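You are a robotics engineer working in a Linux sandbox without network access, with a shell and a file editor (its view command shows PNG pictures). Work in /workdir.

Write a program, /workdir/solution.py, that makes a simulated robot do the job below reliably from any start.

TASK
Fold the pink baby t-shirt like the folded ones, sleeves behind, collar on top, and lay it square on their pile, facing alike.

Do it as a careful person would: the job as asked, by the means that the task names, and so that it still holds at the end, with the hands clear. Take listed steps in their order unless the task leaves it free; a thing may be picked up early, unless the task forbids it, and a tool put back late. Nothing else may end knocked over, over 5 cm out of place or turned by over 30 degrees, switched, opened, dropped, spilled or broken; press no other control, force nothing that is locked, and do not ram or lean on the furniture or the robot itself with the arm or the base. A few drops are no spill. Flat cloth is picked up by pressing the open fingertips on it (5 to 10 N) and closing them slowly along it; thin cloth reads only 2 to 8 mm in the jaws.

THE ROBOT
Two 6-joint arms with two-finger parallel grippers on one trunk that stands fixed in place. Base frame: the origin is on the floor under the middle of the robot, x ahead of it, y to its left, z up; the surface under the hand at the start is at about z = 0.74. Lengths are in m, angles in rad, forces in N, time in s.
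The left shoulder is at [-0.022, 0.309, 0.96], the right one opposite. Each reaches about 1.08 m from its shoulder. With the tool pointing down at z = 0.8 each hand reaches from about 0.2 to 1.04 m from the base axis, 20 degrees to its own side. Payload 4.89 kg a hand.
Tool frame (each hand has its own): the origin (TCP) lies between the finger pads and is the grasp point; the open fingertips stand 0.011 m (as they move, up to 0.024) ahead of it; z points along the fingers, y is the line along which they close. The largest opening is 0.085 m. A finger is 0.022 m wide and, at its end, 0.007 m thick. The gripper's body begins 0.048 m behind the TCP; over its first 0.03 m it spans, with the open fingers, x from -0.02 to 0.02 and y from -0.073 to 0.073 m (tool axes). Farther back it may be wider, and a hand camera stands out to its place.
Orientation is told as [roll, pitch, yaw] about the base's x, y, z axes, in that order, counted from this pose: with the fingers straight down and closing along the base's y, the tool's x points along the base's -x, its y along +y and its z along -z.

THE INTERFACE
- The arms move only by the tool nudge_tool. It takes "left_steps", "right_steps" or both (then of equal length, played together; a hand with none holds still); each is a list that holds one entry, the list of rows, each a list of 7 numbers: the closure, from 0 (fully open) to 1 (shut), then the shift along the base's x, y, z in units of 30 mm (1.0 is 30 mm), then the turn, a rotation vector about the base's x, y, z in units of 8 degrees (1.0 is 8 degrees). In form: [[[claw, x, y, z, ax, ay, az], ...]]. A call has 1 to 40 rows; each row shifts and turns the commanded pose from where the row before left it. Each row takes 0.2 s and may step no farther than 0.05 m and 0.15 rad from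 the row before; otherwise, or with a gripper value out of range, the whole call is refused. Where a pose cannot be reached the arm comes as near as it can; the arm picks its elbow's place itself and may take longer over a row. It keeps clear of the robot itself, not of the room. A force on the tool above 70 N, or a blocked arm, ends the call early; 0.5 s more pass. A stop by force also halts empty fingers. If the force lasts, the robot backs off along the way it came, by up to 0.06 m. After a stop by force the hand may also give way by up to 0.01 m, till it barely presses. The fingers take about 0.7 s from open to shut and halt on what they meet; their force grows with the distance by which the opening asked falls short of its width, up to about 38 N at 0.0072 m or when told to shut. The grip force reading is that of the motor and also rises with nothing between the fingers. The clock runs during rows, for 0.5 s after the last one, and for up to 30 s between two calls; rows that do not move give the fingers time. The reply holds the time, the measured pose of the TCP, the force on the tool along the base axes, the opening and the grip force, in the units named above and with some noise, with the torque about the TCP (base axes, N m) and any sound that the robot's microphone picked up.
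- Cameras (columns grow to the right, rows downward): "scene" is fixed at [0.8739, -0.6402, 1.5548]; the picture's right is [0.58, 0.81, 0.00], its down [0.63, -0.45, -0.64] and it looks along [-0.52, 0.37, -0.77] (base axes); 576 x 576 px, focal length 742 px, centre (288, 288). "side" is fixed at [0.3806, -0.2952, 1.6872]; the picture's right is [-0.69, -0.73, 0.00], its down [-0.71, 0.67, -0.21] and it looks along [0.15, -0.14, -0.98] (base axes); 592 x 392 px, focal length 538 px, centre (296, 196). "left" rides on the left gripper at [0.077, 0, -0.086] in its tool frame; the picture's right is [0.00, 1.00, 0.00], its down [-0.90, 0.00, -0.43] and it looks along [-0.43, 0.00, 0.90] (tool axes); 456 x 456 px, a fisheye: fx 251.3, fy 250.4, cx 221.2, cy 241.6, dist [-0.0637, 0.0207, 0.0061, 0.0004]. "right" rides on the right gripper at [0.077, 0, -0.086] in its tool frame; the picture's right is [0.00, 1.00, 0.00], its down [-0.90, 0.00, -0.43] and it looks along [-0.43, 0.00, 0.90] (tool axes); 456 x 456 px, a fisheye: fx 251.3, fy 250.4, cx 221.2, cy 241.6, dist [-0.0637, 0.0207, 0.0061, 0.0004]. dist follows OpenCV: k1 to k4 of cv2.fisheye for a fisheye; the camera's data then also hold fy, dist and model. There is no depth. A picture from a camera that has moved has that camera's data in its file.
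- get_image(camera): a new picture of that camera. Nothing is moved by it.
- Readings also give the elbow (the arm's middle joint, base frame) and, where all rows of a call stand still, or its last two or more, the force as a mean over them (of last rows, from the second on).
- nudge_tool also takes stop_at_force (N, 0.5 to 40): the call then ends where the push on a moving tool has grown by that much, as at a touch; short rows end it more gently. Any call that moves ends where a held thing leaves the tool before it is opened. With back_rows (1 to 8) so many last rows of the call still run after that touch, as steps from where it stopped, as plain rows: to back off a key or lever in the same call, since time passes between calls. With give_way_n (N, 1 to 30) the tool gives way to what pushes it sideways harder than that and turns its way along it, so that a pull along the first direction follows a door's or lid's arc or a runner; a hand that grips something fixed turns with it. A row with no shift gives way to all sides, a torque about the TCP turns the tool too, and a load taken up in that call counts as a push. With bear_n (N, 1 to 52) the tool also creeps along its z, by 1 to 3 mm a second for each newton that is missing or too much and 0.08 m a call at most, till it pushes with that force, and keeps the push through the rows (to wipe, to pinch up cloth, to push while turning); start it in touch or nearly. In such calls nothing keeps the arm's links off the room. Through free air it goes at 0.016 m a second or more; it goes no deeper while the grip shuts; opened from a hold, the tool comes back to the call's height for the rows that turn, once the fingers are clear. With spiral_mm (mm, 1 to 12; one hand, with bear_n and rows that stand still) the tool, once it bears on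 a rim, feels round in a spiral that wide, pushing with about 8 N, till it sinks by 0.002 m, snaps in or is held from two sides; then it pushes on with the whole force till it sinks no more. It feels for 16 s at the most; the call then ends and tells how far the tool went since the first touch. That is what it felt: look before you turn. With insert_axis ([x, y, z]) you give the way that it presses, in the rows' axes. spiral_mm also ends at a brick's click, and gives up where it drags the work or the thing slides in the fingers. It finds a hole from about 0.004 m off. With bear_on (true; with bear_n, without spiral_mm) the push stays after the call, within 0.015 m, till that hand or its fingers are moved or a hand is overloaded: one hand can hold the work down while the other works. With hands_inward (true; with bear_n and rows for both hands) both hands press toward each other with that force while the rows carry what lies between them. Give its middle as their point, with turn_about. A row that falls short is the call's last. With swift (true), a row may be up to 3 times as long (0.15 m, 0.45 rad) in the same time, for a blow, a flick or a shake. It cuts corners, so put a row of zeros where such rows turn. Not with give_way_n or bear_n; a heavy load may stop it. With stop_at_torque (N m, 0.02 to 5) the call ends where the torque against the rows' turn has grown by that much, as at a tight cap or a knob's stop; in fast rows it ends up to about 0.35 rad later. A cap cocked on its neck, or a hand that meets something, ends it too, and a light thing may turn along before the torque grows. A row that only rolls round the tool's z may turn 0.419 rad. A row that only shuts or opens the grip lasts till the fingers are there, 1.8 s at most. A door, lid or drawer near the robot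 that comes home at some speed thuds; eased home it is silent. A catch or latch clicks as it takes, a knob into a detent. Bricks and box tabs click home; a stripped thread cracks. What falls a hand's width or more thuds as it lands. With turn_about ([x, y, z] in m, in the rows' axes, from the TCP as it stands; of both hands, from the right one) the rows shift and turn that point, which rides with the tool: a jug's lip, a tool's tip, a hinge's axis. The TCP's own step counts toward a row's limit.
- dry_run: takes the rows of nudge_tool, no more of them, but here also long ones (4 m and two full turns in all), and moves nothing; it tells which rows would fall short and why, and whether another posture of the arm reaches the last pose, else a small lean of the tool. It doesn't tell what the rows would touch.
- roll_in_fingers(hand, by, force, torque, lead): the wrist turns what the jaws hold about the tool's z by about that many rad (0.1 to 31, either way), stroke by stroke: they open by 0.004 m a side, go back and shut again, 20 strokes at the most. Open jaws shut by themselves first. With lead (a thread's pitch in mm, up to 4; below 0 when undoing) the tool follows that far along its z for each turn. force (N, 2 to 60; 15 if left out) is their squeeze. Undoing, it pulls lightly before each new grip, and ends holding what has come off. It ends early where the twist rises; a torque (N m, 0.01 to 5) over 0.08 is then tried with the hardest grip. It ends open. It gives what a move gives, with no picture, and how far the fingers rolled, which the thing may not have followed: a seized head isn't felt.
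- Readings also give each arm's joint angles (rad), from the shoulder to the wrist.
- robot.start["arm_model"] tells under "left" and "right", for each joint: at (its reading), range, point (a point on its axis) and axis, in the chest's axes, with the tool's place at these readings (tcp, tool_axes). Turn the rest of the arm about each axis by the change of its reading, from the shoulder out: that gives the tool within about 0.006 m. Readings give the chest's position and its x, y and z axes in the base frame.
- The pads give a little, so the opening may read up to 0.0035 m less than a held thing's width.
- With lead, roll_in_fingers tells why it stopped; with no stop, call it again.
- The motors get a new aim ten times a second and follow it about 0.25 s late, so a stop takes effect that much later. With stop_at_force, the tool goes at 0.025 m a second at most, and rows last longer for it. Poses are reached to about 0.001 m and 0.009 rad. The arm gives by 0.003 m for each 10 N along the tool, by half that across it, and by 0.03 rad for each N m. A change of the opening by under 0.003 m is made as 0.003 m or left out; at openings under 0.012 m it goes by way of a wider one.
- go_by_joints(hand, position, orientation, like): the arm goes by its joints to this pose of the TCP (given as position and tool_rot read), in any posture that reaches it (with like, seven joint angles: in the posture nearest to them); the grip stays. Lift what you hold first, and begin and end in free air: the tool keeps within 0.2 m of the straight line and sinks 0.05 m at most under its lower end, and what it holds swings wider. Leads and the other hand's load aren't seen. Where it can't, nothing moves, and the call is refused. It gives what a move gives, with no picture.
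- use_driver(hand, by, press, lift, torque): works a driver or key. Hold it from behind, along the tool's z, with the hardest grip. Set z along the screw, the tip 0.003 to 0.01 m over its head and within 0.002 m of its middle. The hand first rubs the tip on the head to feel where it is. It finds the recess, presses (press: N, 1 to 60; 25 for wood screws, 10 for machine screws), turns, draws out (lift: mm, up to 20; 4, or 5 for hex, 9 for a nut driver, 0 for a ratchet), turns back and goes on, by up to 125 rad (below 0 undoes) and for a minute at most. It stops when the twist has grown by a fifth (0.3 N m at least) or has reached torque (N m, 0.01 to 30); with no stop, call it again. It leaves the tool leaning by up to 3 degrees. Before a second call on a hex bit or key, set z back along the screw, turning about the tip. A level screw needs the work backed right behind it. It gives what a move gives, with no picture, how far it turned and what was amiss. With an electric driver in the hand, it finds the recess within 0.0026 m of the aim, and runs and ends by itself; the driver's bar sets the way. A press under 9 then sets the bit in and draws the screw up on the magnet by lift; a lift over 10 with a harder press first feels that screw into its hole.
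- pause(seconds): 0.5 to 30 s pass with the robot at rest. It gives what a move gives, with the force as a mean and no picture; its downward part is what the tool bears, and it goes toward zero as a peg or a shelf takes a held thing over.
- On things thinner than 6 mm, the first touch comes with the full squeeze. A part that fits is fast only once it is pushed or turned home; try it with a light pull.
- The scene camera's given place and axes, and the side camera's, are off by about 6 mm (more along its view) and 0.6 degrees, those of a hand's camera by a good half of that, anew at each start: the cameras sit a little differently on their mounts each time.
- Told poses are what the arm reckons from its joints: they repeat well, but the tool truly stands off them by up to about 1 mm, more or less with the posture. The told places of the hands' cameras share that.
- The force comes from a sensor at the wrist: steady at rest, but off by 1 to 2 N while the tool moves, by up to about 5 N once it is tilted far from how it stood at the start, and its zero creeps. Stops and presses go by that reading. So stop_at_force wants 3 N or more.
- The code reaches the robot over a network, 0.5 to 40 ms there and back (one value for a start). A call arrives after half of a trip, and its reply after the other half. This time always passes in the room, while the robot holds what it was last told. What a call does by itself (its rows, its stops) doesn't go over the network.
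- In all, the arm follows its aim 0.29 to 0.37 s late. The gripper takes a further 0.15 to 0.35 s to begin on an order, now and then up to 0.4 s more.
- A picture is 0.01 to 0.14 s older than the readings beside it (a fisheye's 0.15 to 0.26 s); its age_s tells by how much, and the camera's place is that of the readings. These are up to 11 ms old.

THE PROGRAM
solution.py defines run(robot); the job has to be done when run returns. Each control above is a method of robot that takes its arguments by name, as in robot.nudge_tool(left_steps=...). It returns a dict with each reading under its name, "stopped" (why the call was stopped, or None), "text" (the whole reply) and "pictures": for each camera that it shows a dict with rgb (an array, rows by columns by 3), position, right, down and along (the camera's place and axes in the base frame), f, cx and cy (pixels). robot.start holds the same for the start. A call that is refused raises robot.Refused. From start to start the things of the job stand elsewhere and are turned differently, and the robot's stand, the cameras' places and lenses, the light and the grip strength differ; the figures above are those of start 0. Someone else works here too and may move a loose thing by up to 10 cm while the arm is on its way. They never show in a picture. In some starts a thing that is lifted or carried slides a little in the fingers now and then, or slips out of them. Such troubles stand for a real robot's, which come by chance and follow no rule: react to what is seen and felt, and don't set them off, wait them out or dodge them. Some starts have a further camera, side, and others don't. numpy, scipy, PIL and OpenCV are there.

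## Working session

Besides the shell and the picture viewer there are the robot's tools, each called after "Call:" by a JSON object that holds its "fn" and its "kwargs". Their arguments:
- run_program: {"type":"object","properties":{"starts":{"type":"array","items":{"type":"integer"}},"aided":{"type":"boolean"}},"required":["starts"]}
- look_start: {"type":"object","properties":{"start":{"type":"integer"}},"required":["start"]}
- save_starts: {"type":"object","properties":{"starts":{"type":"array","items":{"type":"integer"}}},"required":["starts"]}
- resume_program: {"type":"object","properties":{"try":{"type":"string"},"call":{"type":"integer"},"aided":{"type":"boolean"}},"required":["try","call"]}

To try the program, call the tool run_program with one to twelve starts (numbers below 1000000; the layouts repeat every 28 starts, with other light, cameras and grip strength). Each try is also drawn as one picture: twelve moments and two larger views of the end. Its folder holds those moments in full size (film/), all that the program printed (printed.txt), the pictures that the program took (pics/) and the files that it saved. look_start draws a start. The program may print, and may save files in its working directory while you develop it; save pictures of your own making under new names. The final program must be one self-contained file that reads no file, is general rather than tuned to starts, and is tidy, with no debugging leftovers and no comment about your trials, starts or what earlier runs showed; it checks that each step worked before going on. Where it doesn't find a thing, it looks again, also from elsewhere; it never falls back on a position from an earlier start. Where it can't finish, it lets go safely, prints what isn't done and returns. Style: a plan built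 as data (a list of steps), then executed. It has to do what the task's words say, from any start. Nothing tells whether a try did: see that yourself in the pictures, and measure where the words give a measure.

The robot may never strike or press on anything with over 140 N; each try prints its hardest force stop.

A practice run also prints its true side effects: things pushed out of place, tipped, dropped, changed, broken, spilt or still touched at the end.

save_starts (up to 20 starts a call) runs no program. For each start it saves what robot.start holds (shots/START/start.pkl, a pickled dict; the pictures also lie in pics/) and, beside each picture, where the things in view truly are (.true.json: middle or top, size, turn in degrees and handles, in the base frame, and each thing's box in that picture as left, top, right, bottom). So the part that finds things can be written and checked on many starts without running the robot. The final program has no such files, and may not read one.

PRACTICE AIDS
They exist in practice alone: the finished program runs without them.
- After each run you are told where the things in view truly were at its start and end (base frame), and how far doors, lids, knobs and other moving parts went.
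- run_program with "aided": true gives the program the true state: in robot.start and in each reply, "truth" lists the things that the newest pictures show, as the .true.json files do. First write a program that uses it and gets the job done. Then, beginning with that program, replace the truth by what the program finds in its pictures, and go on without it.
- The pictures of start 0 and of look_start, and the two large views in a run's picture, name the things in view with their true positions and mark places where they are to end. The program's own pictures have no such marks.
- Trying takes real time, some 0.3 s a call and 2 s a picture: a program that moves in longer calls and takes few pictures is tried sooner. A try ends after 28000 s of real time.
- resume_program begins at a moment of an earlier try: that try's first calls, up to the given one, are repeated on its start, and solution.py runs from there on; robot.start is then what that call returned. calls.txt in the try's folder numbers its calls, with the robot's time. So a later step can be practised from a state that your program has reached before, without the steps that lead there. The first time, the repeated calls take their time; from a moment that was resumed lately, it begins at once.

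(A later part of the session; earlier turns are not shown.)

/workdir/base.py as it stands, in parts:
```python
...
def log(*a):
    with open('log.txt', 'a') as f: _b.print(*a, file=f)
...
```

Call:
{"fn": "run_program", "kwargs": {"starts": [168,171,175,176,181,182,183,186,187,189,192,193]}}

```text
start 168: the program ran to its end; ended at 182 s after 67 calls; force stops 0; side effects: none; picture: runs/046_start168/film.png
truly, at the start (base frame, m): pink baby t-shirt middle [0.663, -0.352, 0.76], its own corners (two of the hem, then the upper outer ends) [[0.597, -0.389, 0.741], [0.647, -0.428, 0.744], [0.704, -0.456, 0.741], [0.597, -0.271, 0.743]], the middle of its top edge [0.692, -0.365, 0.741], 28% lying open; folded baby t-shirt middle [0.608, -0.139, 0.79], turned -92.0 degrees; folded baby t-shirt middle [0.609, -0.148, 0.77], turned -91.0 degrees; folded baby t-shirt middle [0.615, -0.144, 0.75], turned -94.0 degrees; red tape gun middle [0.639, 0.214, 0.769], turned 10.0 degrees
truly, at the end (base frame, m): pink baby t-shirt middle [0.596, -0.134, 0.812], its own corners (two of the hem, then the upper outer ends) [[0.654, -0.138, 0.802], [0.67, -0.171, 0.801], [0.604, -0.12, 0.809], [0.613, -0.167, 0.801]], the middle of its top edge [0.687, -0.14, 0.803], 30% lying open; white shipping carton back bottom flap middle [0.534, 0.45, 0.75], turned to 0.0 degrees (shut 90.0, open 0.0); white shipping carton right bottom flap middle [0.538, 0.42, 0.744], turned to -0.0 degrees (shut 90.0, open 0.0); white shipping carton back wall middle [0.62, 0.45, 0.75], turned to 178.0 degrees (shut 90.0, open 0.0); white shipping carton right wall middle [0.62, 0.42, 0.744], turned to 2.0 degrees (shut 90.0, open 0.0); white shipping carton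 front bottom flap middle [0.534, 0.59, 0.741], turned to 0.0 degrees (shut 90.0, open 0.0); white shipping carton left bottom flap middle [0.538, 0.62, 0.747], turned to 0.0 degrees (shut 90.0, open 0.0); white shipping carton left wall middle [0.62, 0.62, 0.747], turned to 2.0 degrees (shut 90.0, open 0.0); white shipping carton back top flap middle [0.705, 0.45, 0.75], turned to 0.0 degrees (shut 90.0, open 0.0); red tape gun middle [0.639, 0.214, 0.769], turned 10.0 degrees; folded baby t-shirt middle [0.608, -0.139, 0.79], turned -92.0 degrees
truly, parts that move: white shipping carton back bottom flap turns from 90 (shut) to 0 (open) degrees: 0 at the start, 0 to 0 on the way, 0 at the end; white shipping carton right bottom flap turns from 90 (shut) to 0 (open) degrees: -0 at the start, -0 to -0 on the way, -0 at the end; white shipping carton back wall turns from 90 (shut) to 0 (open) degrees: 178 at the start, 178 to 178 on the way, 178 at the end; white shipping carton right wall turns from 90 (shut) to 0 (open) degrees: 2 at the start, 2 to 2 on the way, 2 at the end; white shipping carton front bottom flap turns from 90 (shut) to 0 (open) degrees: 0 at the start, 0 to 0 on the way, 0 at the end; white shipping carton left bottom flap turns from 90 (shut) to 0 (open) degrees: 0 at the start, 0 to 0 on the way, 0 at the end; white shipping carton left wall turns from 90 (shut) to 0 (open) degrees: 2 at the start, 2 to 2 on the way, 2 at the end; white shipping carton back top flap turns from 90 (shut) to 0 (open) degrees: 0 at the start, 0 to 0 on the way, 0 at the end

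start 171: the program ran to its end; ended at 185 s after 67 calls; force stops 0; side effects: none; picture: runs/046_start171/film.png
truly, at the start (base frame, m): pink baby t-shirt middle [0.614, -0.329, 0.76], its own corners (two of the hem, then the upper outer ends) [[0.575, -0.394, 0.741], [0.637, -0.403, 0.744], [0.701, -0.399, 0.741], [0.517, -0.29, 0.743]], the middle of its top edge [0.646, -0.326, 0.741], 28% lying open; folded baby t-shirt middle [0.769, 0.029, 0.79], turned -94.0 degrees; folded baby t-shirt middle [0.77, 0.019, 0.77], turned -93.0 degrees; folded baby t-shirt middle [0.776, 0.022, 0.75], turned -96.0 degrees; red tape gun middle [0.639, 0.264, 0.769], turned 10.0 degrees
truly, at the end (base frame, m): pink baby t-shirt middle [0.76, 0.031, 0.811], its own corners (two of the hem, then the upper outer ends) [[0.843, 0.05, 0.802], [0.834, -0.006, 0.802], [0.762, 0.065, 0.81], [0.775, 0.007, 0.801]], the middle of its top edge [0.844, 0.016, 0.807], 29% lying open; white shipping carton back bottom flap middle [0.534, 0.5, 0.75], turned to 0.0 degrees (shut 90.0, open 0.0); white shipping carton right bottom flap middle [0.538, 0.47, 0.744], turned to -0.0 degrees (shut 90.0, open 0.0); white shipping carton right wall middle [0.62, 0.47, 0.744], turned to 2.0 degrees (shut 90.0, open 0.0); white shipping carton back wall middle [0.62, 0.5, 0.75], turned to 178.0 degrees (shut 90.0, open 0.0); red tape gun middle [0.639, 0.264, 0.769], turned 10.0 degrees; white shipping carton right top flap middle [0.702, 0.47, 0.744], turned to -0.0 degrees (shut 90.0, open 0.0); white shipping carton back top flap middle [0.705, 0.5, 0.75], turned to 0.0 degrees (shut 90.0, open 0.0)
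truly, parts that move: white shipping carton right top flap turns from 90 (shut) to 0 (open) degrees: -0 at the start, -0 to -0 on the way, -0 at the end; white shipping carton back bottom flap turns from 90 (shut) to 0 (open) degrees: 0 at the start, 0 to 0 on the way, 0 at the end; white shipping carton right bottom flap turns from 90 (shut) to 0 (open) degrees: -0 at the start, -0 to -0 on the way, -0 at the end; white shipping carton right wall turns from 90 (shut) to 0 (open) degrees: 2 at the start, 2 to 2 on the way, 2 at the end; white shipping carton back wall turns from 90 (shut) to 0 (open) degrees: 178 at the start, 178 to 178 on the way, 178 at the end; white shipping carton back top flap turns from 90 (shut) to 0 (open) degrees: 0 at the start, 0 to 0 on the way, 0 at the end; white shipping carton left bottom flap turns from 90 (shut) to 0 (open) degrees: 0 at the start, 0 to 0 on the way, 0 at the end; white shipping carton front bottom flap turns from 90 (shut) to 0 (open) degrees: 0 at the start, 0 to 0 on the way, 0 at the end

start 175: the program ran to its end; ended at 210 s after 77 calls; force stops 0; side effects: none; picture: runs/046_start175/film.png
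truly, at the start (base frame, m): pink baby t-shirt middle [0.805, -0.015, 0.76], its own corners (two of the hem, then the upper outer ends) [[0.73, -0.02, 0.741], [0.758, -0.077, 0.744], [0.797, -0.127, 0.741], [0.782, 0.086, 0.743]], the middle of its top edge [0.826, -0.04, 0.741], 27% lying open; folded baby t-shirt middle [0.914, 0.274, 0.79], turned -135.0 degrees; folded baby t-shirt middle [0.911, 0.266, 0.77], turned -134.0 degrees
truly, at the end (base frame, m): pink baby t-shirt middle [0.919, 0.272, 0.812], its own corners (two of the hem, then the upper outer ends) [[0.978, 0.229, 0.802], [0.906, 0.212, 0.81], [0.943, 0.282, 0.808], [0.919, 0.232, 0.801]], the middle of its top edge [0.964, 0.198, 0.805], 30% lying open
truly, parts that move: white shipping carton right bottom flap turns from 90 (shut) to 0 (open) degrees: -0 at the start, -0 to -0 on the way, -0 at the end; white shipping carton back bottom flap turns from 90 (shut) to 0 (open) degrees: 0 at the start, 0 to 0 on the way, 0 at the end; white shipping carton back wall turns from 90 (shut) to 0 (open) degrees: 178 at the start, 178 to 178 on the way, 178 at the end; white shipping carton back top flap turns from 90 (shut) to 0 (open) degrees: 0 at the start, 0 to 0 on the way, 0 at the end

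start 176: the program ran to its end; ended at 182 s after 67 calls; force stops 0; side effects: none; picture: runs/046_start176/film.png
truly, at the start (base frame, m): pink baby t-shirt middle [0.687, -0.182, 0.76], its own corners (two of the hem, then the upper outer ends) [[0.641, -0.242, 0.741], [0.703, -0.257, 0.744], [0.767, -0.26, 0.741], [0.594, -0.133, 0.743]], the middle of its top edge [0.719, -0.182, 0.741], 28% lying open; folded baby t-shirt middle [0.749, 0.04, 0.79], turned -67.0 degrees; folded baby t-shirt middle [0.753, 0.037, 0.77], turned -66.0 degrees; folded baby t-shirt middle [0.756, 0.046, 0.75], turned -69.0 degrees; red tape gun middle [0.639, 0.364, 0.769], turned 10.0 degrees
truly, at the end (base frame, m): pink baby t-shirt middle [0.741, 0.037, 0.811], its own corners (two of the hem, then the upper outer ends) [[0.807, 0.076, 0.802], [0.827, 0.037, 0.809], [0.736, 0.066, 0.81], [0.765, 0.008, 0.801]], the middle of its top edge [0.82, 0.069, 0.814], 29% lying open; white shipping carton right bottom flap middle [0.538, 0.57, 0.744], turned to -0.0 degrees (shut 90.0, open 0.0); white shipping carton back bottom flap middle [0.535, 0.6, 0.75], turned to 0.0 degrees (shut 90.0, open 0.0); red tape gun middle [0.639, 0.364, 0.769], turned 10.0 degrees; white shipping carton right wall middle [0.62, 0.57, 0.744], turned to 2.0 degrees (shut 90.0, open 0.0); white shipping carton back wall middle [0.62, 0.6, 0.75], turned to 178.0 degrees (shut 90.0, open 0.0)
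truly, parts that move: white shipping carton right wall turns from 90 (shut) to 0 (open) degrees: 2 at the start, 2 to 2 on the way, 2 at the end; white shipping carton back wall turns from 90 (shut) to 0 (open) degrees: 178 at the start, 178 to 178 on the way, 178 at the end; white shipping carton right bottom flap turns from 90 (shut) to 0 (open) degrees: -0 at the start, -0 to -0 on the way, -0 at the end; white shipping carton back bottom flap turns from 90 (shut) to 0 (open) degrees: 0 at the start, 0 to 0 on the way, 0 at the end

start 181: the program ran to its end; ended at 183 s after 67 calls; force stops 0; side effects: none; picture: runs/046_start181/film.png
truly, at the start (base frame, m): pink baby t-shirt middle [0.726, -0.335, 0.76], its own corners (two of the hem, then the upper outer ends) [[0.7, -0.406, 0.741], [0.764, -0.403, 0.744], [0.825, -0.387, 0.741], [0.624, -0.316, 0.743]], the middle of its top edge [0.757, -0.326, 0.741], 28% lying open; folded baby t-shirt middle [0.628, -0.042, 0.79], turned -87.0 degrees; folded baby t-shirt middle [0.632, -0.047, 0.77], turned -86.0 degrees; folded baby t-shirt middle [0.637, -0.042, 0.75], turned -88.0 degrees; red tape gun middle [0.689, 0.214, 0.769], turned 10.0 degrees
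truly, at the end (base frame, m): pink baby t-shirt middle [0.619, -0.047, 0.812], its own corners (two of the hem, then the upper outer ends) [[0.684, -0.037, 0.802], [0.664, -0.085, 0.816], [0.645, -0.035, 0.809], [0.627, -0.087, 0.801]], the middle of its top edge [0.714, -0.031, 0.807], 29% lying open; white shipping carton back bottom flap middle [0.584, 0.45, 0.75], turned to 0.0 degrees (shut 90.0, open 0.0); white shipping carton right bottom flap middle [0.588, 0.42, 0.744], turned to -0.0 degrees (shut 90.0, open 0.0); white shipping carton front bottom flap middle [0.584, 0.59, 0.741], turned to 0.0 degrees (shut 90.0, open 0.0); white shipping carton back wall middle [0.67, 0.45, 0.75], turned to 178.0 degrees (shut 90.0, open 0.0); white shipping carton right wall middle [0.67, 0.42, 0.744], turned to 2.0 degrees (shut 90.0, open 0.0); white shipping carton left bottom flap middle [0.588, 0.62, 0.747], turned to 0.0 degrees (shut 90.0, open 0.0)
truly, parts that move: white shipping carton back bottom flap turns from 90 (shut) to 0 (open) degrees: 0 at the start, 0 to 0 on the way, 0 at the end; white shipping carton right bottom flap turns from 90 (shut) to 0 (open) degrees: -0 at the start, -0 to -0 on the way, -0 at the end; white shipping carton front bottom flap turns from 90 (shut) to 0 (open) degrees: 0 at the start, 0 to 0 on the way, 0 at the end; white shipping carton back wall turns from 90 (shut) to 0 (open) degrees: 178 at the start, 178 to 178 on the way, 178 at the end; white shipping carton right wall turns from 90 (shut) to 0 (open) degrees: 2 at the start, 2 to 2 on the way, 2 at the end; white shipping carton left bottom flap turns from 90 (shut) to 0 (open) degrees: 0 at the start, 0 to 0 on the way, 0 at the end

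start 182: the program ran to its end; ended at 165 s after 67 calls; force stops 0; side effects: none; picture: runs/046_start182/film.png
truly, at the start (base frame, m): pink baby t-shirt middle [0.721, -0.369, 0.76], its own corners (two of the hem, then the upper outer ends) [[0.659, -0.413, 0.741], [0.713, -0.446, 0.744], [0.773, -0.468, 0.741], [0.647, -0.295, 0.743]], the middle of its top edge [0.752, -0.379, 0.741], 28% lying open; folded baby t-shirt middle [0.648, -0.103, 0.79], turned -118.0 degrees; folded baby t-shirt middle [0.645, -0.114, 0.77], turned -117.0 degrees; folded baby t-shirt middle [0.653, -0.11, 0.75], turned -120.0 degrees; red tape gun middle [0.689, 0.164, 0.769], turned 10.0 degrees
truly, at the end (base frame, m): pink baby t-shirt middle [0.644, -0.099, 0.813], its own corners (two of the hem, then the upper outer ends) [[0.717, -0.118, 0.802], [0.685, -0.149, 0.815], [0.67, -0.074, 0.816], [0.647, -0.13, 0.801]], the middle of its top edge [0.714, -0.149, 0.811], 29% lying open; white shipping carton back bottom flap middle [0.584, 0.4, 0.75], turned to 0.0 degrees (shut 90.0, open 0.0); white shipping carton right bottom flap middle [0.588, 0.37, 0.744], turned to -0.0 degrees (shut 90.0, open 0.0); white shipping carton front bottom flap middle [0.584, 0.54, 0.741], turned to 0.0 degrees (shut 90.0, open 0.0); white shipping carton left bottom flap middle [0.588, 0.57, 0.747], turned to 0.0 degrees (shut 90.0, open 0.0); white shipping carton back wall middle [0.67, 0.4, 0.75], turned to 178.0 degrees (shut 90.0, open 0.0); white shipping carton right wall middle [0.67, 0.37, 0.744], turned to 2.0 degrees (shut 90.0, open 0.0); white shipping carton left wall middle [0.67, 0.57, 0.747], turned to 2.0 degrees (shut 90.0, open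 0.0)
truly, parts that move: white shipping carton back bottom flap turns from 90 (shut) to 0 (open) degrees: 0 at the start, 0 to 0 on the way, 0 at the end; white shipping carton right bottom flap turns from 90 (shut) to 0 (open) degrees: -0 at the start, -0 to -0 on the way, -0 at the end; white shipping carton front bottom flap turns from 90 (shut) to 0 (open) degrees: 0 at the start, 0 to 0 on the way, 0 at the end; white shipping carton left bottom flap turns from 90 (shut) to 0 (open) degrees: 0 at the start, 0 to 0 on the way, 0 at the end; white shipping carton back wall turns from 90 (shut) to 0 (open) degrees: 178 at the start, 178 to 178 on the way, 178 at the end; white shipping carton right wall turns from 90 (shut) to 0 (open) degrees: 2 at the start, 2 to 2 on the way, 2 at the end; white shipping carton left wall turns from 90 (shut) to 0 (open) degrees: 2 at the start, 2 to 2 on the way, 2 at the end

start 183: the program ran to its end; ended at 171 s after 67 calls; force stops 0; side effects: none; picture: runs/046_start183/film.png
truly, at the start (base frame, m): pink baby t-shirt middle [0.698, -0.369, 0.76], its own corners (two of the hem, then the upper outer ends) [[0.633, -0.408, 0.741], [0.685, -0.445, 0.744], [0.743, -0.471, 0.741], [0.629, -0.29, 0.743]], the middle of its top edge [0.728, -0.381, 0.741], 28% lying open; folded baby t-shirt middle [0.588, -0.041, 0.79], turned -103.0 degrees; folded baby t-shirt middle [0.588, -0.057, 0.77], turned -102.0 degrees; folded baby t-shirt middle [0.594, -0.052, 0.75], turned -104.0 degrees; red tape gun middle [0.639, 0.264, 0.769], turned 10.0 degrees
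truly, at the end (base frame, m): pink baby t-shirt middle [0.579, -0.04, 0.811], its own corners (two of the hem, then the upper outer ends) [[0.647, -0.042, 0.802], [0.65, -0.1, 0.802], [0.591, -0.007, 0.81], [0.586, -0.064, 0.801]], the middle of its top edge [0.665, -0.066, 0.806], 29% lying open; white shipping carton back bottom flap middle [0.534, 0.5, 0.75], turned to 0.0 degrees (shut 90.0, open 0.0); white shipping carton right bottom flap middle [0.538, 0.47, 0.744], turned to -0.0 degrees (shut 90.0, open 0.0); white shipping carton right wall middle [0.62, 0.47, 0.744], turned to 2.0 degrees (shut 90.0, open 0.0); white shipping carton back wall middle [0.62, 0.5, 0.75], turned to 178.0 degrees (shut 90.0, open 0.0); red tape gun middle [0.639, 0.264, 0.769], turned 10.0 degrees; white shipping carton right top flap middle [0.702, 0.47, 0.744], turned to -0.0 degrees (shut 90.0, open 0.0); white shipping carton back top flap middle [0.705, 0.5, 0.75], turned to 0.0 degrees (shut 90.0, open 0.0)
truly, parts that move: white shipping carton back bottom flap turns from 90 (shut) to 0 (open) degrees: 0 at the start, 0 to 0 on the way, 0 at the end; white shipping carton right bottom flap turns from 90 (shut) to 0 (open) degrees: -0 at the start, -0 to -0 on the way, -0 at the end; white shipping carton right wall turns from 90 (shut) to 0 (open) degrees: 2 at the start, 2 to 2 on the way, 2 at the end; white shipping carton back wall turns from 90 (shut) to 0 (open) degrees: 178 at the start, 178 to 178 on the way, 178 at the end; white shipping carton front bottom flap turns from 90 (shut) to 0 (open) degrees: 0 at the start, 0 to 0 on the way, 0 at the end; white shipping carton left bottom flap turns from 90 (shut) to 0 (open) degrees: 0 at the start, 0 to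 0 on the way, 0 at the end; white shipping carton right top flap turns from 90 (shut) to 0 (open) degrees: -0 at the start, -0 to -0 on the way, -0 at the end; white shipping carton back top flap turns from 90 (shut) to 0 (open) degrees: 0 at the start, 0 to 0 on the way, 0 at the end

start 186: the program ran to its end; ended at 176 s after 67 calls; force stops 0; side effects: none; picture: runs/046_start186/film.png
truly, at the start (base frame, m): pink baby t-shirt middle [0.747, -0.421, 0.76], its own corners (two of the hem, then the upper outer ends) [[0.687, -0.468, 0.741], [0.743, -0.499, 0.744], [0.804, -0.517, 0.741], [0.67, -0.351, 0.743]], the middle of its top edge [0.778, -0.43, 0.741], 28% lying open; folded baby t-shirt middle [0.804, -0.017, 0.79], turned -75.0 degrees; folded baby t-shirt middle [0.808, -0.019, 0.77], turned -74.0 degrees; folded baby t-shirt middle [0.812, -0.011, 0.75], turned -77.0 degrees; red tape gun middle [0.739, 0.214, 0.769], turned 10.0 degrees
truly, at the end (base frame, m): pink baby t-shirt middle [0.791, -0.021, 0.813], its own corners (two of the hem, then the upper outer ends) [[0.867, 0.023, 0.802], [0.86, -0.02, 0.802], [0.799, 0.012, 0.801], [0.805, -0.031, 0.805]], the middle of its top edge [0.878, 0.0, 0.809], 29% lying open; white shipping carton back bottom flap middle [0.634, 0.45, 0.75], turned to 0.0 degrees (shut 90.0, open 0.0); white shipping carton right bottom flap middle [0.638, 0.42, 0.744], turned to -0.0 degrees (shut 90.0, open 0.0); white shipping carton front bottom flap middle [0.634, 0.59, 0.741], turned to 0.0 degrees (shut 90.0, open 0.0); white shipping carton left bottom flap middle [0.638, 0.62, 0.747], turned to 0.0 degrees (shut 90.0, open 0.0); white shipping carton back wall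 middle [0.72, 0.45, 0.75], turned to 178.0 degrees (shut 90.0, open 0.0); white shipping carton right wall middle [0.72, 0.42, 0.744], turned to 2.0 degrees (shut 90.0, open 0.0)
truly, parts that move: white shipping carton back bottom flap turns from 90 (shut) to 0 (open) degrees: 0 at the start, 0 to 0 on the way, 0 at the end; white shipping carton right bottom flap turns from 90 (shut) to 0 (open) degrees: -0 at the start, -0 to -0 on the way, -0 at the end; white shipping carton front bottom flap turns from 90 (shut) to 0 (open) degrees: 0 at the start, 0 to 0 on the way, 0 at the end; white shipping carton left bottom flap turns from 90 (shut) to 0 (open) degrees: 0 at the start, 0 to 0 on the way, 0 at the end; white shipping carton back wall turns from 90 (shut) to 0 (open) degrees: 178 at the start, 178 to 178 on the way, 178 at the end; white shipping carton right wall turns from 90 (shut) to 0 (open) degrees: 2 at the start, 2 to 2 on the way, 2 at the end; white shipping carton right top flap turns from 90 (shut) to 0 (open) degrees: -0 at the start, -0 to -0 on the way, -0 at the end

start 187: the program ran to its end; ended at 178 s after 67 calls; force stops 0; side effects: none; picture: runs/046_start187/film.png
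truly, at the start (base frame, m): pink baby t-shirt middle [0.746, -0.345, 0.76], its own corners (two of the hem, then the upper outer ends) [[0.72, -0.415, 0.741], [0.783, -0.412, 0.744], [0.845, -0.397, 0.741], [0.644, -0.325, 0.743]], the middle of its top edge [0.777, -0.335, 0.741], 28% lying open; folded baby t-shirt middle [0.667, -0.048, 0.79], turned -126.0 degrees; folded baby t-shirt middle [0.662, -0.054, 0.77], turned -125.0 degrees; folded baby t-shirt middle [0.67, -0.051, 0.75], turned -127.0 degrees; red tape gun middle [0.689, 0.214, 0.769], turned 10.0 degrees
truly, at the end (base frame, m): pink baby t-shirt middle [0.659, -0.044, 0.812], its own corners (two of the hem, then the upper outer ends) [[0.729, -0.076, 0.802], [0.702, -0.1, 0.802], [0.665, -0.042, 0.815], [0.653, -0.083, 0.801]], the middle of its top edge [0.733, -0.096, 0.807], 29% lying open; white shipping carton back bottom flap middle [0.585, 0.45, 0.75], turned to 0.0 degrees (shut 90.0, open 0.0); white shipping carton right bottom flap middle [0.588, 0.42, 0.744], turned to -0.0 degrees (shut 90.0, open 0.0); white shipping carton front bottom flap middle [0.585, 0.59, 0.741], turned to 0.0 degrees (shut 90.0, open 0.0); white shipping carton back wall middle [0.67, 0.45, 0.75], turned to 178.0 degrees (shut 90.0, open 0.0); white shipping carton right wall middle [0.67, 0.42, 0.744], turned to 2.0 degrees (shut 90.0, open 0.0); white shipping carton left bottom flap middle [0.588, 0.62, 0.747], turned to 0.0 degrees (shut 90.0, open 0.0)
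truly, parts that move: white shipping carton back bottom flap turns from 90 (shut) to 0 (open) degrees: 0 at the start, 0 to 0 on the way, 0 at the end; white shipping carton right bottom flap turns from 90 (shut) to 0 (open) degrees: -0 at the start, -0 to -0 on the way, -0 at the end; white shipping carton front bottom flap turns from 90 (shut) to 0 (open) degrees: 0 at the start, 0 to 0 on the way, 0 at the end; white shipping carton back wall turns from 90 (shut) to 0 (open) degrees: 178 at the start, 178 to 178 on the way, 178 at the end; white shipping carton right wall turns from 90 (shut) to 0 (open) degrees: 2 at the start, 2 to 2 on the way, 2 at the end; white shipping carton left bottom flap turns from 90 (shut) to 0 (open) degrees: 0 at the start, 0 to 0 on the way, 0 at the end

start 189: the program ran to its end; ended at 175 s after 67 calls; force stops 0; side effects: none; picture: runs/046_start189/film.png
truly, at the start (base frame, m): pink baby t-shirt middle [0.763, -0.355, 0.76], its own corners (two of the hem, then the upper outer ends) [[0.716, -0.414, 0.741], [0.777, -0.431, 0.744], [0.841, -0.435, 0.741], [0.672, -0.305, 0.743]], the middle of its top edge [0.795, -0.356, 0.741], 28% lying open; folded baby t-shirt middle [0.76, -0.039, 0.79], turned -85.0 degrees; folded baby t-shirt middle [0.764, -0.043, 0.77], turned -84.0 degrees
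truly, at the end (base frame, m): pink baby t-shirt middle [0.747, -0.041, 0.811], its own corners (two of the hem, then the upper outer ends) [[0.818, -0.014, 0.802], [0.821, -0.06, 0.802], [0.769, -0.005, 0.809], [0.765, -0.065, 0.801]], the middle of its top edge [0.835, -0.038, 0.806], 30% lying open; white shipping carton back bottom flap middle [0.584, 0.5, 0.75], turned to 0.0 degrees (shut 90.0, open 0.0); white shipping carton right bottom flap middle [0.588, 0.47, 0.744], turned to -0.0 degrees (shut 90.0, open 0.0); white shipping carton right wall middle [0.67, 0.47, 0.744], turned to 2.0 degrees (shut 90.0, open 0.0); white shipping carton back wall middle [0.67, 0.5, 0.75], turned to 178.0 degrees (shut 90.0, open 0.0); white shipping carton front bottom flap middle [0.584, 0.64, 0.741], turned to 0.0 degrees (shut 90.0, open 0.0); white shipping carton left bottom flap middle [0.588, 0.67, 0.747], turned to 0.0 degrees (shut 90.0, open 0.0); red tape gun middle [0.689, 0.264, 0.769], turned 10.0 degrees
truly, parts that move: white shipping carton back bottom flap turns from 90 (shut) to 0 (open) degrees: 0 at the start, 0 to 0 on the way, 0 at the end; white shipping carton right bottom flap turns from 90 (shut) to 0 (open) degrees: -0 at the start, -0 to -0 on the way, -0 at the end; white shipping carton right wall turns from 90 (shut) to 0 (open) degrees: 2 at the start, 2 to 2 on the way, 2 at the end; white shipping carton back wall turns from 90 (shut) to 0 (open) degrees: 178 at the start, 178 to 178 on the way, 178 at the end; white shipping carton front bottom flap turns from 90 (shut) to 0 (open) degrees: 0 at the start, 0 to 0 on the way, 0 at the end; white shipping carton left bottom flap turns from 90 (shut) to 0 (open) degrees: 0 at the start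, 0 to 0 on the way, 0 at the end

start 192: the program ran to its end; ended at 20 s after 10 calls; force stops 0; side effects: none; picture: runs/046_start192/film.png
truly, at the start (base frame, m): pink baby t-shirt middle [0.583, -0.097, 0.76], its own corners (two of the hem, then the upper outer ends) [[0.522, -0.141, 0.741], [0.576, -0.174, 0.744], [0.636, -0.196, 0.741], [0.509, -0.024, 0.743]], the middle of its top edge [0.614, -0.107, 0.741], 28% lying open; folded baby t-shirt middle [0.488, 0.169, 0.79], turned -106.0 degrees; folded baby t-shirt middle [0.487, 0.152, 0.77], turned -105.0 degrees; folded baby t-shirt middle [0.493, 0.157, 0.75], turned -107.0 degrees
truly, at the end (base frame, m): pink baby t-shirt middle [0.583, -0.097, 0.76], its own corners (two of the hem, then the upper outer ends) [[0.522, -0.141, 0.741], [0.576, -0.174, 0.744], [0.636, -0.196, 0.741], [0.509, -0.024, 0.743]], the middle of its top edge [0.614, -0.107, 0.741], 28% lying open; red tape gun middle [0.539, 0.514, 0.769], turned 10.0 degrees; folded baby t-shirt middle [0.487, 0.167, 0.79], turned -106.0 degrees; folded baby t-shirt middle [0.486, 0.151, 0.77], turned -105.0 degrees; folded baby t-shirt middle [0.493, 0.156, 0.75], turned -107.0 degrees; white shipping carton right bottom flap middle [0.438, 0.72, 0.744], turned to -0.0 degrees (shut 90.0, open 0.0)
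truly, parts that move: white shipping carton right bottom flap turns from 90 (shut) to 0 (open) degrees: -0 at the start, -0 to -0 on the way, -0 at the end
Not done: the fingers touch nothing.

start 193: the program ran to its end; ended at 184 s after 67 calls; force stops 0; side effects: none; picture: runs/046_start193/film.png
truly, at the start (base frame, m): pink baby t-shirt middle [0.788, -0.324, 0.76], its own corners (two of the hem, then the upper outer ends) [[0.733, -0.376, 0.741], [0.791, -0.402, 0.744], [0.853, -0.415, 0.741], [0.705, -0.261, 0.743]], the middle of its top edge [0.82, -0.33, 0.741], 28% lying open; folded baby t-shirt middle [0.838, 0.004, 0.79], turned -95.0 degrees; folded baby t-shirt middle [0.839, -0.007, 0.77], turned -94.0 degrees; folded baby t-shirt middle [0.844, -0.003, 0.75], turned -96.0 degrees; red tape gun middle [0.739, 0.314, 0.769], turned 10.0 degrees
truly, at the end (base frame, m): pink baby t-shirt middle [0.825, 0.003, 0.812], its own corners (two of the hem, then the upper outer ends) [[0.897, 0.006, 0.802], [0.879, -0.028, 0.81], [0.844, 0.031, 0.811], [0.845, -0.032, 0.801]], the middle of its top edge [0.915, -0.011, 0.802], 29% lying open; white shipping carton right bottom flap middle [0.638, 0.52, 0.744], turned to -0.0 degrees (shut 90.0, open 0.0); white shipping carton back bottom flap middle [0.634, 0.55, 0.75], turned to 0.0 degrees (shut 90.0, open 0.0)
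truly, parts that move: white shipping carton right bottom flap turns from 90 (shut) to 0 (open) degrees: -0 at the start, -0 to -0 on the way, -0 at the end; white shipping carton back bottom flap turns from 90 (shut) to 0 (open) degrees: 0 at the start, 0 to 0 on the way, 0 at the end
```

```bash
cd /workdir; cut -c1-260 runs/046_start192/log.txt; cat runs/046_start192/calls.txt | cut -c1-300; python tmp/r4.py 046; python ends.py 46; cd tmp; python s2.py '046_*'
```

```text
   call 7 rows t=2.1 wall=3 | l [0.532, 0.149, 1.05, -0.519, 0.004, -0.0] F=[0.0, 0.6, 1.0] o=0.0853 | r [0.42, -0.42, 1.05, -0.0, 0.001, 0.0] F=[0.0, -0.4, 0.2] o=0.0853 
   call 5 rows t=3.8 wall=6 | l [0.463, 0.043, 1.05, -0.534, -0.004, -0.003] F=[0.8, 0.5, 1.0] o=0.0853 | r [0.42, -0.42, 1.051, -0.0, -0.001, 0.0] F=[-0.6, -0.1, 0.5] o=0.0853 
   call 6 rows t=6.1 wall=10 | l [0.484, 0.17, 0.83, -0.534, -0.004, 0.003] F=[0.7, 0.3, 0.5] o=0.0 | r [0.421, -0.42, 1.05, 0.0, -0.001, 0.0] F=[0.0, 0.3, 0.3] o=0.0853 
   call 40 rows t=14.7 wall=25 | l [0.484, 0.17, 0.797, -0.534, -0.002, 0.003] F=[-0.1, 0.4, 1.9] o=0.0 | r [0.421, -0.42, 1.05, 0.0, -0.001, 0.0] F=[0.3, 0.1, 0.2] o=0.0853 
Traceback (most recent call last):
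  File "solution.py", line 1271, in run
    part()
    ~~~~^^
  File "solution.py", line 1249, in work
    self.find_pile(rough_place(self.overview, plainly_green))
    ~~~~~~~~~~~~~~^^^^^^^^^^^^^^^^^^^^^^^^^^^^^^^^^^^^^^^^^^^
  File "solution.py", line 1090, in find_pile
    self.pile = self.search("the pile", plainly_green, self.see_pile, place)
                ~~~~~~~~~~~^^^^^^^^^^^^^^^^^^^^^^^^^^^^^^^^^^^^^^^^^^^^^^^^^
  File "solution.py", line 1050, in search
    found, centre = see(place)
                    ~~~^^^^^^^
  File "solution.py", line 1081, in see_pile
    top = self.feel(shape.centre, top_height(self.survey, shape.centre))
  File "solution.py", line 1039, in feel
    top = self.hands.touch(hand)
  File "solution.py", line 278, in touch
    raise Trouble("the fingers touch nothing")
<run_path>.Trouble: the fingers touch nothing

   call 1 rows t=16.4 wall=33 | l [0.484, 0.17, 0.796, -0.534, -0.003, 0.002] F=[-0.1, 0.9, 2.2] o=0.0299 | r [0.421, -0.42, 1.05, 0.0, 0.001, 0.0] F=[0.1, 0.1, 0.5] o=0.0299 
   call 2 rows t=17.4 wall=36 | l [0.484, 0.17, 0.867, -0.534, -0.001, 0.003] F=[0.0, 0.6, -0.2] o=0.0299 | r [0.421, -0.42, 1.05, 0.0, -0.001, 0.0] F=[0.0, 0.5, 0.0] o=0.0299 
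   call 7 rows t=19.5 wall=38 | l [0.42, 0.42, 1.049, 0.002, -0.002, -0.002] F=[0.6, 0.3, -0.5] o=0.0847 | r [0.42, -0.42, 1.05, -0.0, -0.001, 0.002] F=[-0.4, 0.3, 0.3] o=0.0853 
1 2.1 s nudge_tool
2 2.1 s get_image
3 3.8 s nudge_tool
4 3.9 s get_image
5 6.1 s nudge_tool
6 14.7 s nudge_tool
7 16.4 s nudge_tool
8 17.4 s nudge_tool
9 19.5 s nudge_tool
10 19.5 s get_image
046_start168 -1 [  9.   -0.   -4.    6.   63.  -10.   90.9] lean pinch [15. 11.] max [15. 20.] end [15. 11.] gap 0.021
046_start171 -1 [ 1.  -1.  -2.   5.  60.  -1.  94.1] lean pinch [24. 11.] max [24. 16.] end [24.  9.] gap 0.022
046_start175 -1 [ 0.   3.  -1.   6.  72.  -6.  91.2] lean pinch [11. 11.] max [11. 44.] end [11. 11.] gap 0.038
046_start176 -1 [ 1. -1.  2.  3. 65. -4. 93.] lean pinch [11. 15.] max [19. 15.] end [10. 15.] gap 0.028
046_start181 -1 [ 5.   5.   1.  -2.  65.  -2.  93.1] lean pinch [15. 11.] max [15. 11.] end [15. 11.] gap 0.021
046_start182 -1 [ 3.   3.  -1.   5.  68.  -3.  92.2] lean pinch [14. 11.] max [26. 13.] end [11. 11.] gap 0.030
046_start183 -1 [ 3.  -1.  -3.   3.  63.  -1.  91.2] lean pinch [11. 11.] max [11. 11.] end [11. 11.] gap 0.029
046_start186 1 [ 6.  -3.  -0.   0.  61.   8.  90.9] lean pinch [ 4. 15.] max [53. 15.] end [11. 15.] gap 0.021
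046_start187 -1 [ 3.   7.   4.   2.  65.  -3.  93.1] lean pinch [11. 11.] max [21. 11.] end [11. 11.] gap 0.039
046_start189 -1 [12.  -1.   6.   2.  61.   6.  92.6] lean pinch [15. 19.] max [28. 19.] end [11. 19.] gap 0.028
046_start193 -1 [ 4.  -1.   2.  -1.  69.   1.  91.6] lean pinch [24. 19.] max [24. 29.] end [24.  9.] gap 0.022
low top pinchside zigside print_s print_n(toward pinch) fill
[ 3.  -1.   0.   3.  65.  -2.  92.2] [3.4 3.  2.9 2.6 3.5 4.8 1. ]
168 s -98 86 n -74 90 n@-.07 (-69, 87) @0 (-74, 88) @.04 (-72, 86)
171 s -93 83 n -78 86 n@-.07 (-77, 86) @0 (-76, 86) @.04 (-75, 85)
175 s -87 102 n -82 93 n@-.07 (-66, 28) @0 (-77, 89) @.04 (-79, 81)
176 s -92 84 n -85 81 n@-.07 (-80, 80) @0 (-84, 79) @.04 (-83, 78)
181 s -91 96 n -84 75 n@-.07 (-82, 73) @0 (-84, 74) @.04 (-81, 73)
182 s -92 90 n -79 87 n@-.07 (-75, 82) @0 (-78, 86) @.04 (-78, 84)
183 s -91 90 n -78 83 n@-.07 (-76, 81) @0 (-77, 82) @.04 (-75, 81)
186 s -93 86 n -81 79 n@-.07 (-71, 77) @0 (-81, 78) @.04 (-81, 79)
187 s -92 94 n -88 79 n@-.07 (-86, 76) @0 (-88, 78) @.04 (-85, 79)
189 s -107 81 n -88 80 n@-.07 (-86, 78) @0 (-88, 80) @.04 (-88, 79)
193 s -96 82 n -87 74 n@-.07 (-82, 71) @0 (-85, 73) @.04 (-85, 73)
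046_start182  -1 low [7.2 3.9 3.6] up [5.7 5.1 4.8] z [6. 6.] F [7.2 7.5] lean [14. 11.] [0.181 0.164] [[0.003, -0.001], [0.003, 0.005]] fill 0.922 gree
046_start193  -1 low [8.4 4.  4. ] up [7.6 4.8 4.8] z [8. 6.] F [7.5 8.6] lean [25. 19.] [0.178 0.161] [[0.004, 0.002], [-0.001, -0.001]] fill 0.916 gre
046_start181  -1 low [8.4 7.1 7.7] up [7.7 4.3 4.3] z [6. 6.] F [8.1 8.1] lean [15. 11.] [0.185 0.159] [[0.005, 0.001], [0.005, -0.002]] fill 0.931 gree
046_start175  -1 low [8.8 7.9 7.9] up [7.9 4.9 4.3] z [5. 5.] F [7.2 6.7] lean [12. 11.] [0.179 0.165] [[0.0, -0.001], [0.003, 0.006]] fill 0.912 green 
046_start168  -1 low [3.2 3.2 3.2] up [8.  4.8 4. ] z [8. 5.] F [7.8 8.5] lean [15. 11.] [0.183 0.163] [[0.009, -0.004], [-0.0, 0.006]] fill 0.909 green
046_start183  -1 low [3.9 3.9 3.9] up [8.  5.3 5.3] z [6. 6.] F [7.5 7.4] lean [12. 11.] [0.177 0.16 ] [[0.003, -0.003], [-0.001, 0.003]] fill 0.912 gre
046_start186  1 low [8.4 5.2 5.2] up [8.  4.3 4.3] z [6. 4.] F [8.1 6.5] lean [15.  4.] [0.178 0.16 ] [[0.006, 0.0], [-0.003, -0.0]] fill 0.909 green 0
046_start187  -1 low [8.4 3.4 3.4] up [8.  7.6 7.6] z [6. 6.] F [8.1 7.1] lean [12. 11.] [0.185 0.166] [[0.003, 0.004], [0.007, 0.002]] fill 0.931 green
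046_start171  -1 low [7.7 4.3 4. ] up [8.1 5.3 5.3] z [8. 6.] F [7.4 7.5] lean [24. 12.] [0.176 0.163] [[0.001, -0.002], [-0.001, 0.005]] fill 0.941 gre
046_start176  -1 low [6.1 5.8 5.8] up [8.3 5.1 5.1] z [6. 6.] F [7.1 6.3] lean [15. 11.] [0.175 0.165] [[0.001, 0.002], [-0.001, 0.003]] fill 0.930 gree
046_start189  -1 low [4.3 4.  4. ] up [8.4 4.3 4.3] z [7. 6.] F [8.3 7.2] lean [19. 15.] [0.187 0.168] [[0.012, 0.006], [-0.001, 0.002]] fill 0.926 gree
```

View /workdir/tmp/a.png

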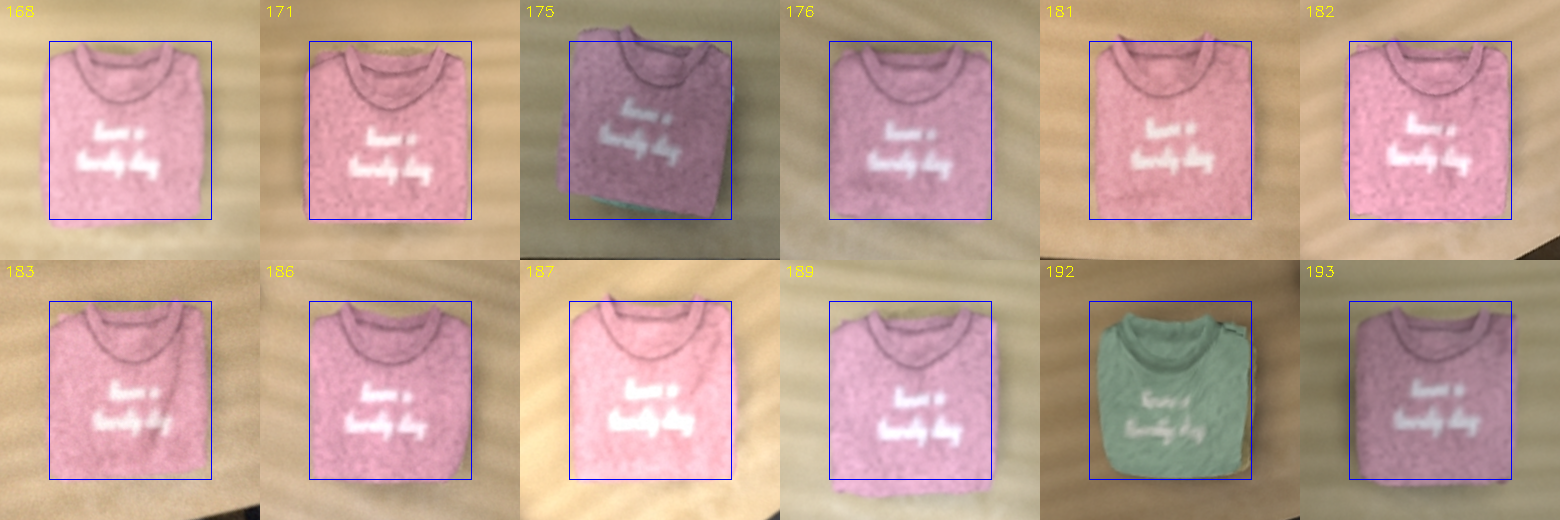

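```bash
cd /workdir/tmp; cat > s4.py <<'EOF'
import glob,re,numpy as np
R=[]
for d in sorted(glob.glob('../runs/0[34]*_start*')):
    try: L=open(d+'/log.txt').read().split('\n')
    except OSError: continue
    i=[j for j,l in enumerate(L[:12]) if 'call 40 rows' in l]
    if not i: continue
    i=i[0]
    def st(l): return [(eval(a),eval(b),float(c)) for a,b,c in re.findall(r'\| [lr] (\[.*?\]) F=(\[.*?\]) o=(\S+)',l)]
    a,b=st(L[i-1]),st(L[i]);k=int(b[1][0][2]<b[0][0][2])
    t=[l for l in L[:14] if l.startswith('TOP')]
    R.append((b[k][1][2],a[k][1][2],a[k][0][2],b[k][0][2],d[8:],t[0] if t else ''))
R.sort()
for r in R[:10]+R[-3:]: print(r)
print(len(R),np.percentile([r[:4] for r in R],[0,5,50,95,100],axis=0))
print(np.percentile([float(r[5].split()[1]) for r in R if r[5]],[0,5,50,95,100]))
EOF
python s4.py; cd ..; grep -n "raise Trouble\|raise Slip" src/*.py
```

```text
(1.9, 0.5, 0.83, 0.797, '046_start192', '')
(3.6, 0.5, 0.832, 0.796, '046_start182', 'TOP 0.802 0.8015003479987589')
(3.9, 0.6, 0.832, 0.796, '044_start138', 'TOP 0.802 0.801300095999872')
(4.2, 0.6, 0.818, 0.795, '044_start127', 'TOP 0.788 0.8005000479999839')
(4.4, -0.4, 0.828, 0.795, '039_start77', 'TOP 0.798 0.8004000959998719')
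(4.4, 0.1, 0.824, 0.795, '042_start78', 'TOP 0.794 0.800700095999872')
(4.5, -0.1, 0.824, 0.795, '046_start171', 'TOP 0.794 0.8003000479999839')
(4.5, 0.1, 0.827, 0.796, '045_start167', 'TOP 0.798 0.8015005999949999')
(4.5, 0.6, 0.824, 0.795, '045_start160', 'TOP 0.794 0.8003002999993749')
(4.5, 0.8, 0.832, 0.795, '044_start131', 'TOP 0.802 0.8005000479999839')
(5.8, -0.7, 0.819, 0.794, '044_start137', 'TOP 0.788 0.7999000479999839')
(5.9, 1.0, 0.825, 0.795, '038_start35', 'TOP 0.794 0.8001000599999589')
(6.0, 0.4, 0.824, 0.795, '043_start78', 'TOP 0.794 0.800100479997824')
78 [[ 1.9   -1.     0.815  0.793]
 [ 4.37  -0.615  0.818  0.794]
 [ 4.8    0.2    0.824  0.795]
 [ 5.7    0.815  0.832  0.796]
 [ 6.     1.     0.838  0.797]]
[0.786 0.788 0.794 0.802 0.808]
src/c_move.py:59:            raise Trouble(f"a move was refused: {refusal}")
src/c_move.py:82:                raise Slip("the cloth slipped out of a hand")
src/c_move.py:86:                raise Trouble(f"the hands did not arrive ({self.reading['stopped']})")
src/c_move.py:108:            raise Trouble("the fingers touch nothing")
src/c_move.py:116:            raise Slip("a hand holds no cloth")
src/h_job.py:32:        raise Trouble("the arms have no free way")
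src/h_job.py:72:        raise Trouble(f"{what} is not to be seen")
src/h_job.py:123:                raise Trouble("the shirt has been moved")
src/h_job.py:192:            raise Trouble("the arms have no way to slide the pile")
src/h_job.py:212:                raise Trouble("the pile is not back in its place")
src/h_job.py:219:                raise Trouble("the pile is not to be seen")
src/h_job.py:228:            raise Trouble("the shirt lies so that the hands cannot take it up")
src/h_job.py:270:                raise Trouble("the shirt " + " and ".join(faults_of(sight)))
src/h_job.py:276:                raise Trouble("the shirt has shifted on the pile while that was slid back")
```

```bash
cd /workdir; ls; ls src; wc -l src/*; cat mk.sh; cat fin.py
```

```text
base.py
base_old.py
common.py
ends.py
fin.py
final.py
lib0.py
mk.sh
pics
rows.py
runs
sc.py
seq.sh
sg.py
shots
solution.py
src
src_old
src_v2
src_v3
src_v4
src_v5
src_v6
src_v7
start0
stats.py
tmp
view.py
a_head.py
b_arm.py
c_move.py
d_see.py
debug.py
e_shape.py
f_plan.py
g_route.py
h_job.py
   49 src/a_head.py
  121 src/b_arm.py
  119 src/c_move.py
  118 src/d_see.py
   29 src/debug.py
  189 src/e_shape.py
  183 src/f_plan.py
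  205 src/g_route.py
  290 src/h_job.py
 1303 total
#!/bin/bash
cd /workdir && cat src/[a-z]_*.py src/debug.py > base.py
import glob,re
s=''.join(open(f).read() for f in sorted(glob.glob('/workdir/src/[a-z]_*.py')))
s='\n'.join(l for l in s.split('\n') if not l.strip().startswith('DEBUG and'))
s=s.replace("            except Trouble as trouble:\n                self.let_go()","            except Trouble:\n                self.let_go()")
s=s.rstrip('\n')+'\n'
assert 'DEBUG' not in s and 'debug' not in s and 'log(' not in s.replace('np.log(','')
open('/workdir/final.py','w').write(s)
for i,l in enumerate(s.split('\n')):
    if len(l)>120: print('long',i+1,len(l))
names=re.findall(r'^(?:def|class) (\w+)|^    def (\w+)|^([A-Z_]+(?:, [A-Z_]+)*) =',s,re.M)
for t in names:
    for n in ''.join(t).split(', '):
        if len(re.findall(r'\b'+n+r'\b',s))<2 and n not in('run','__init__'): print('unused',n)
print(len(s.split('\n')),'lines')
```

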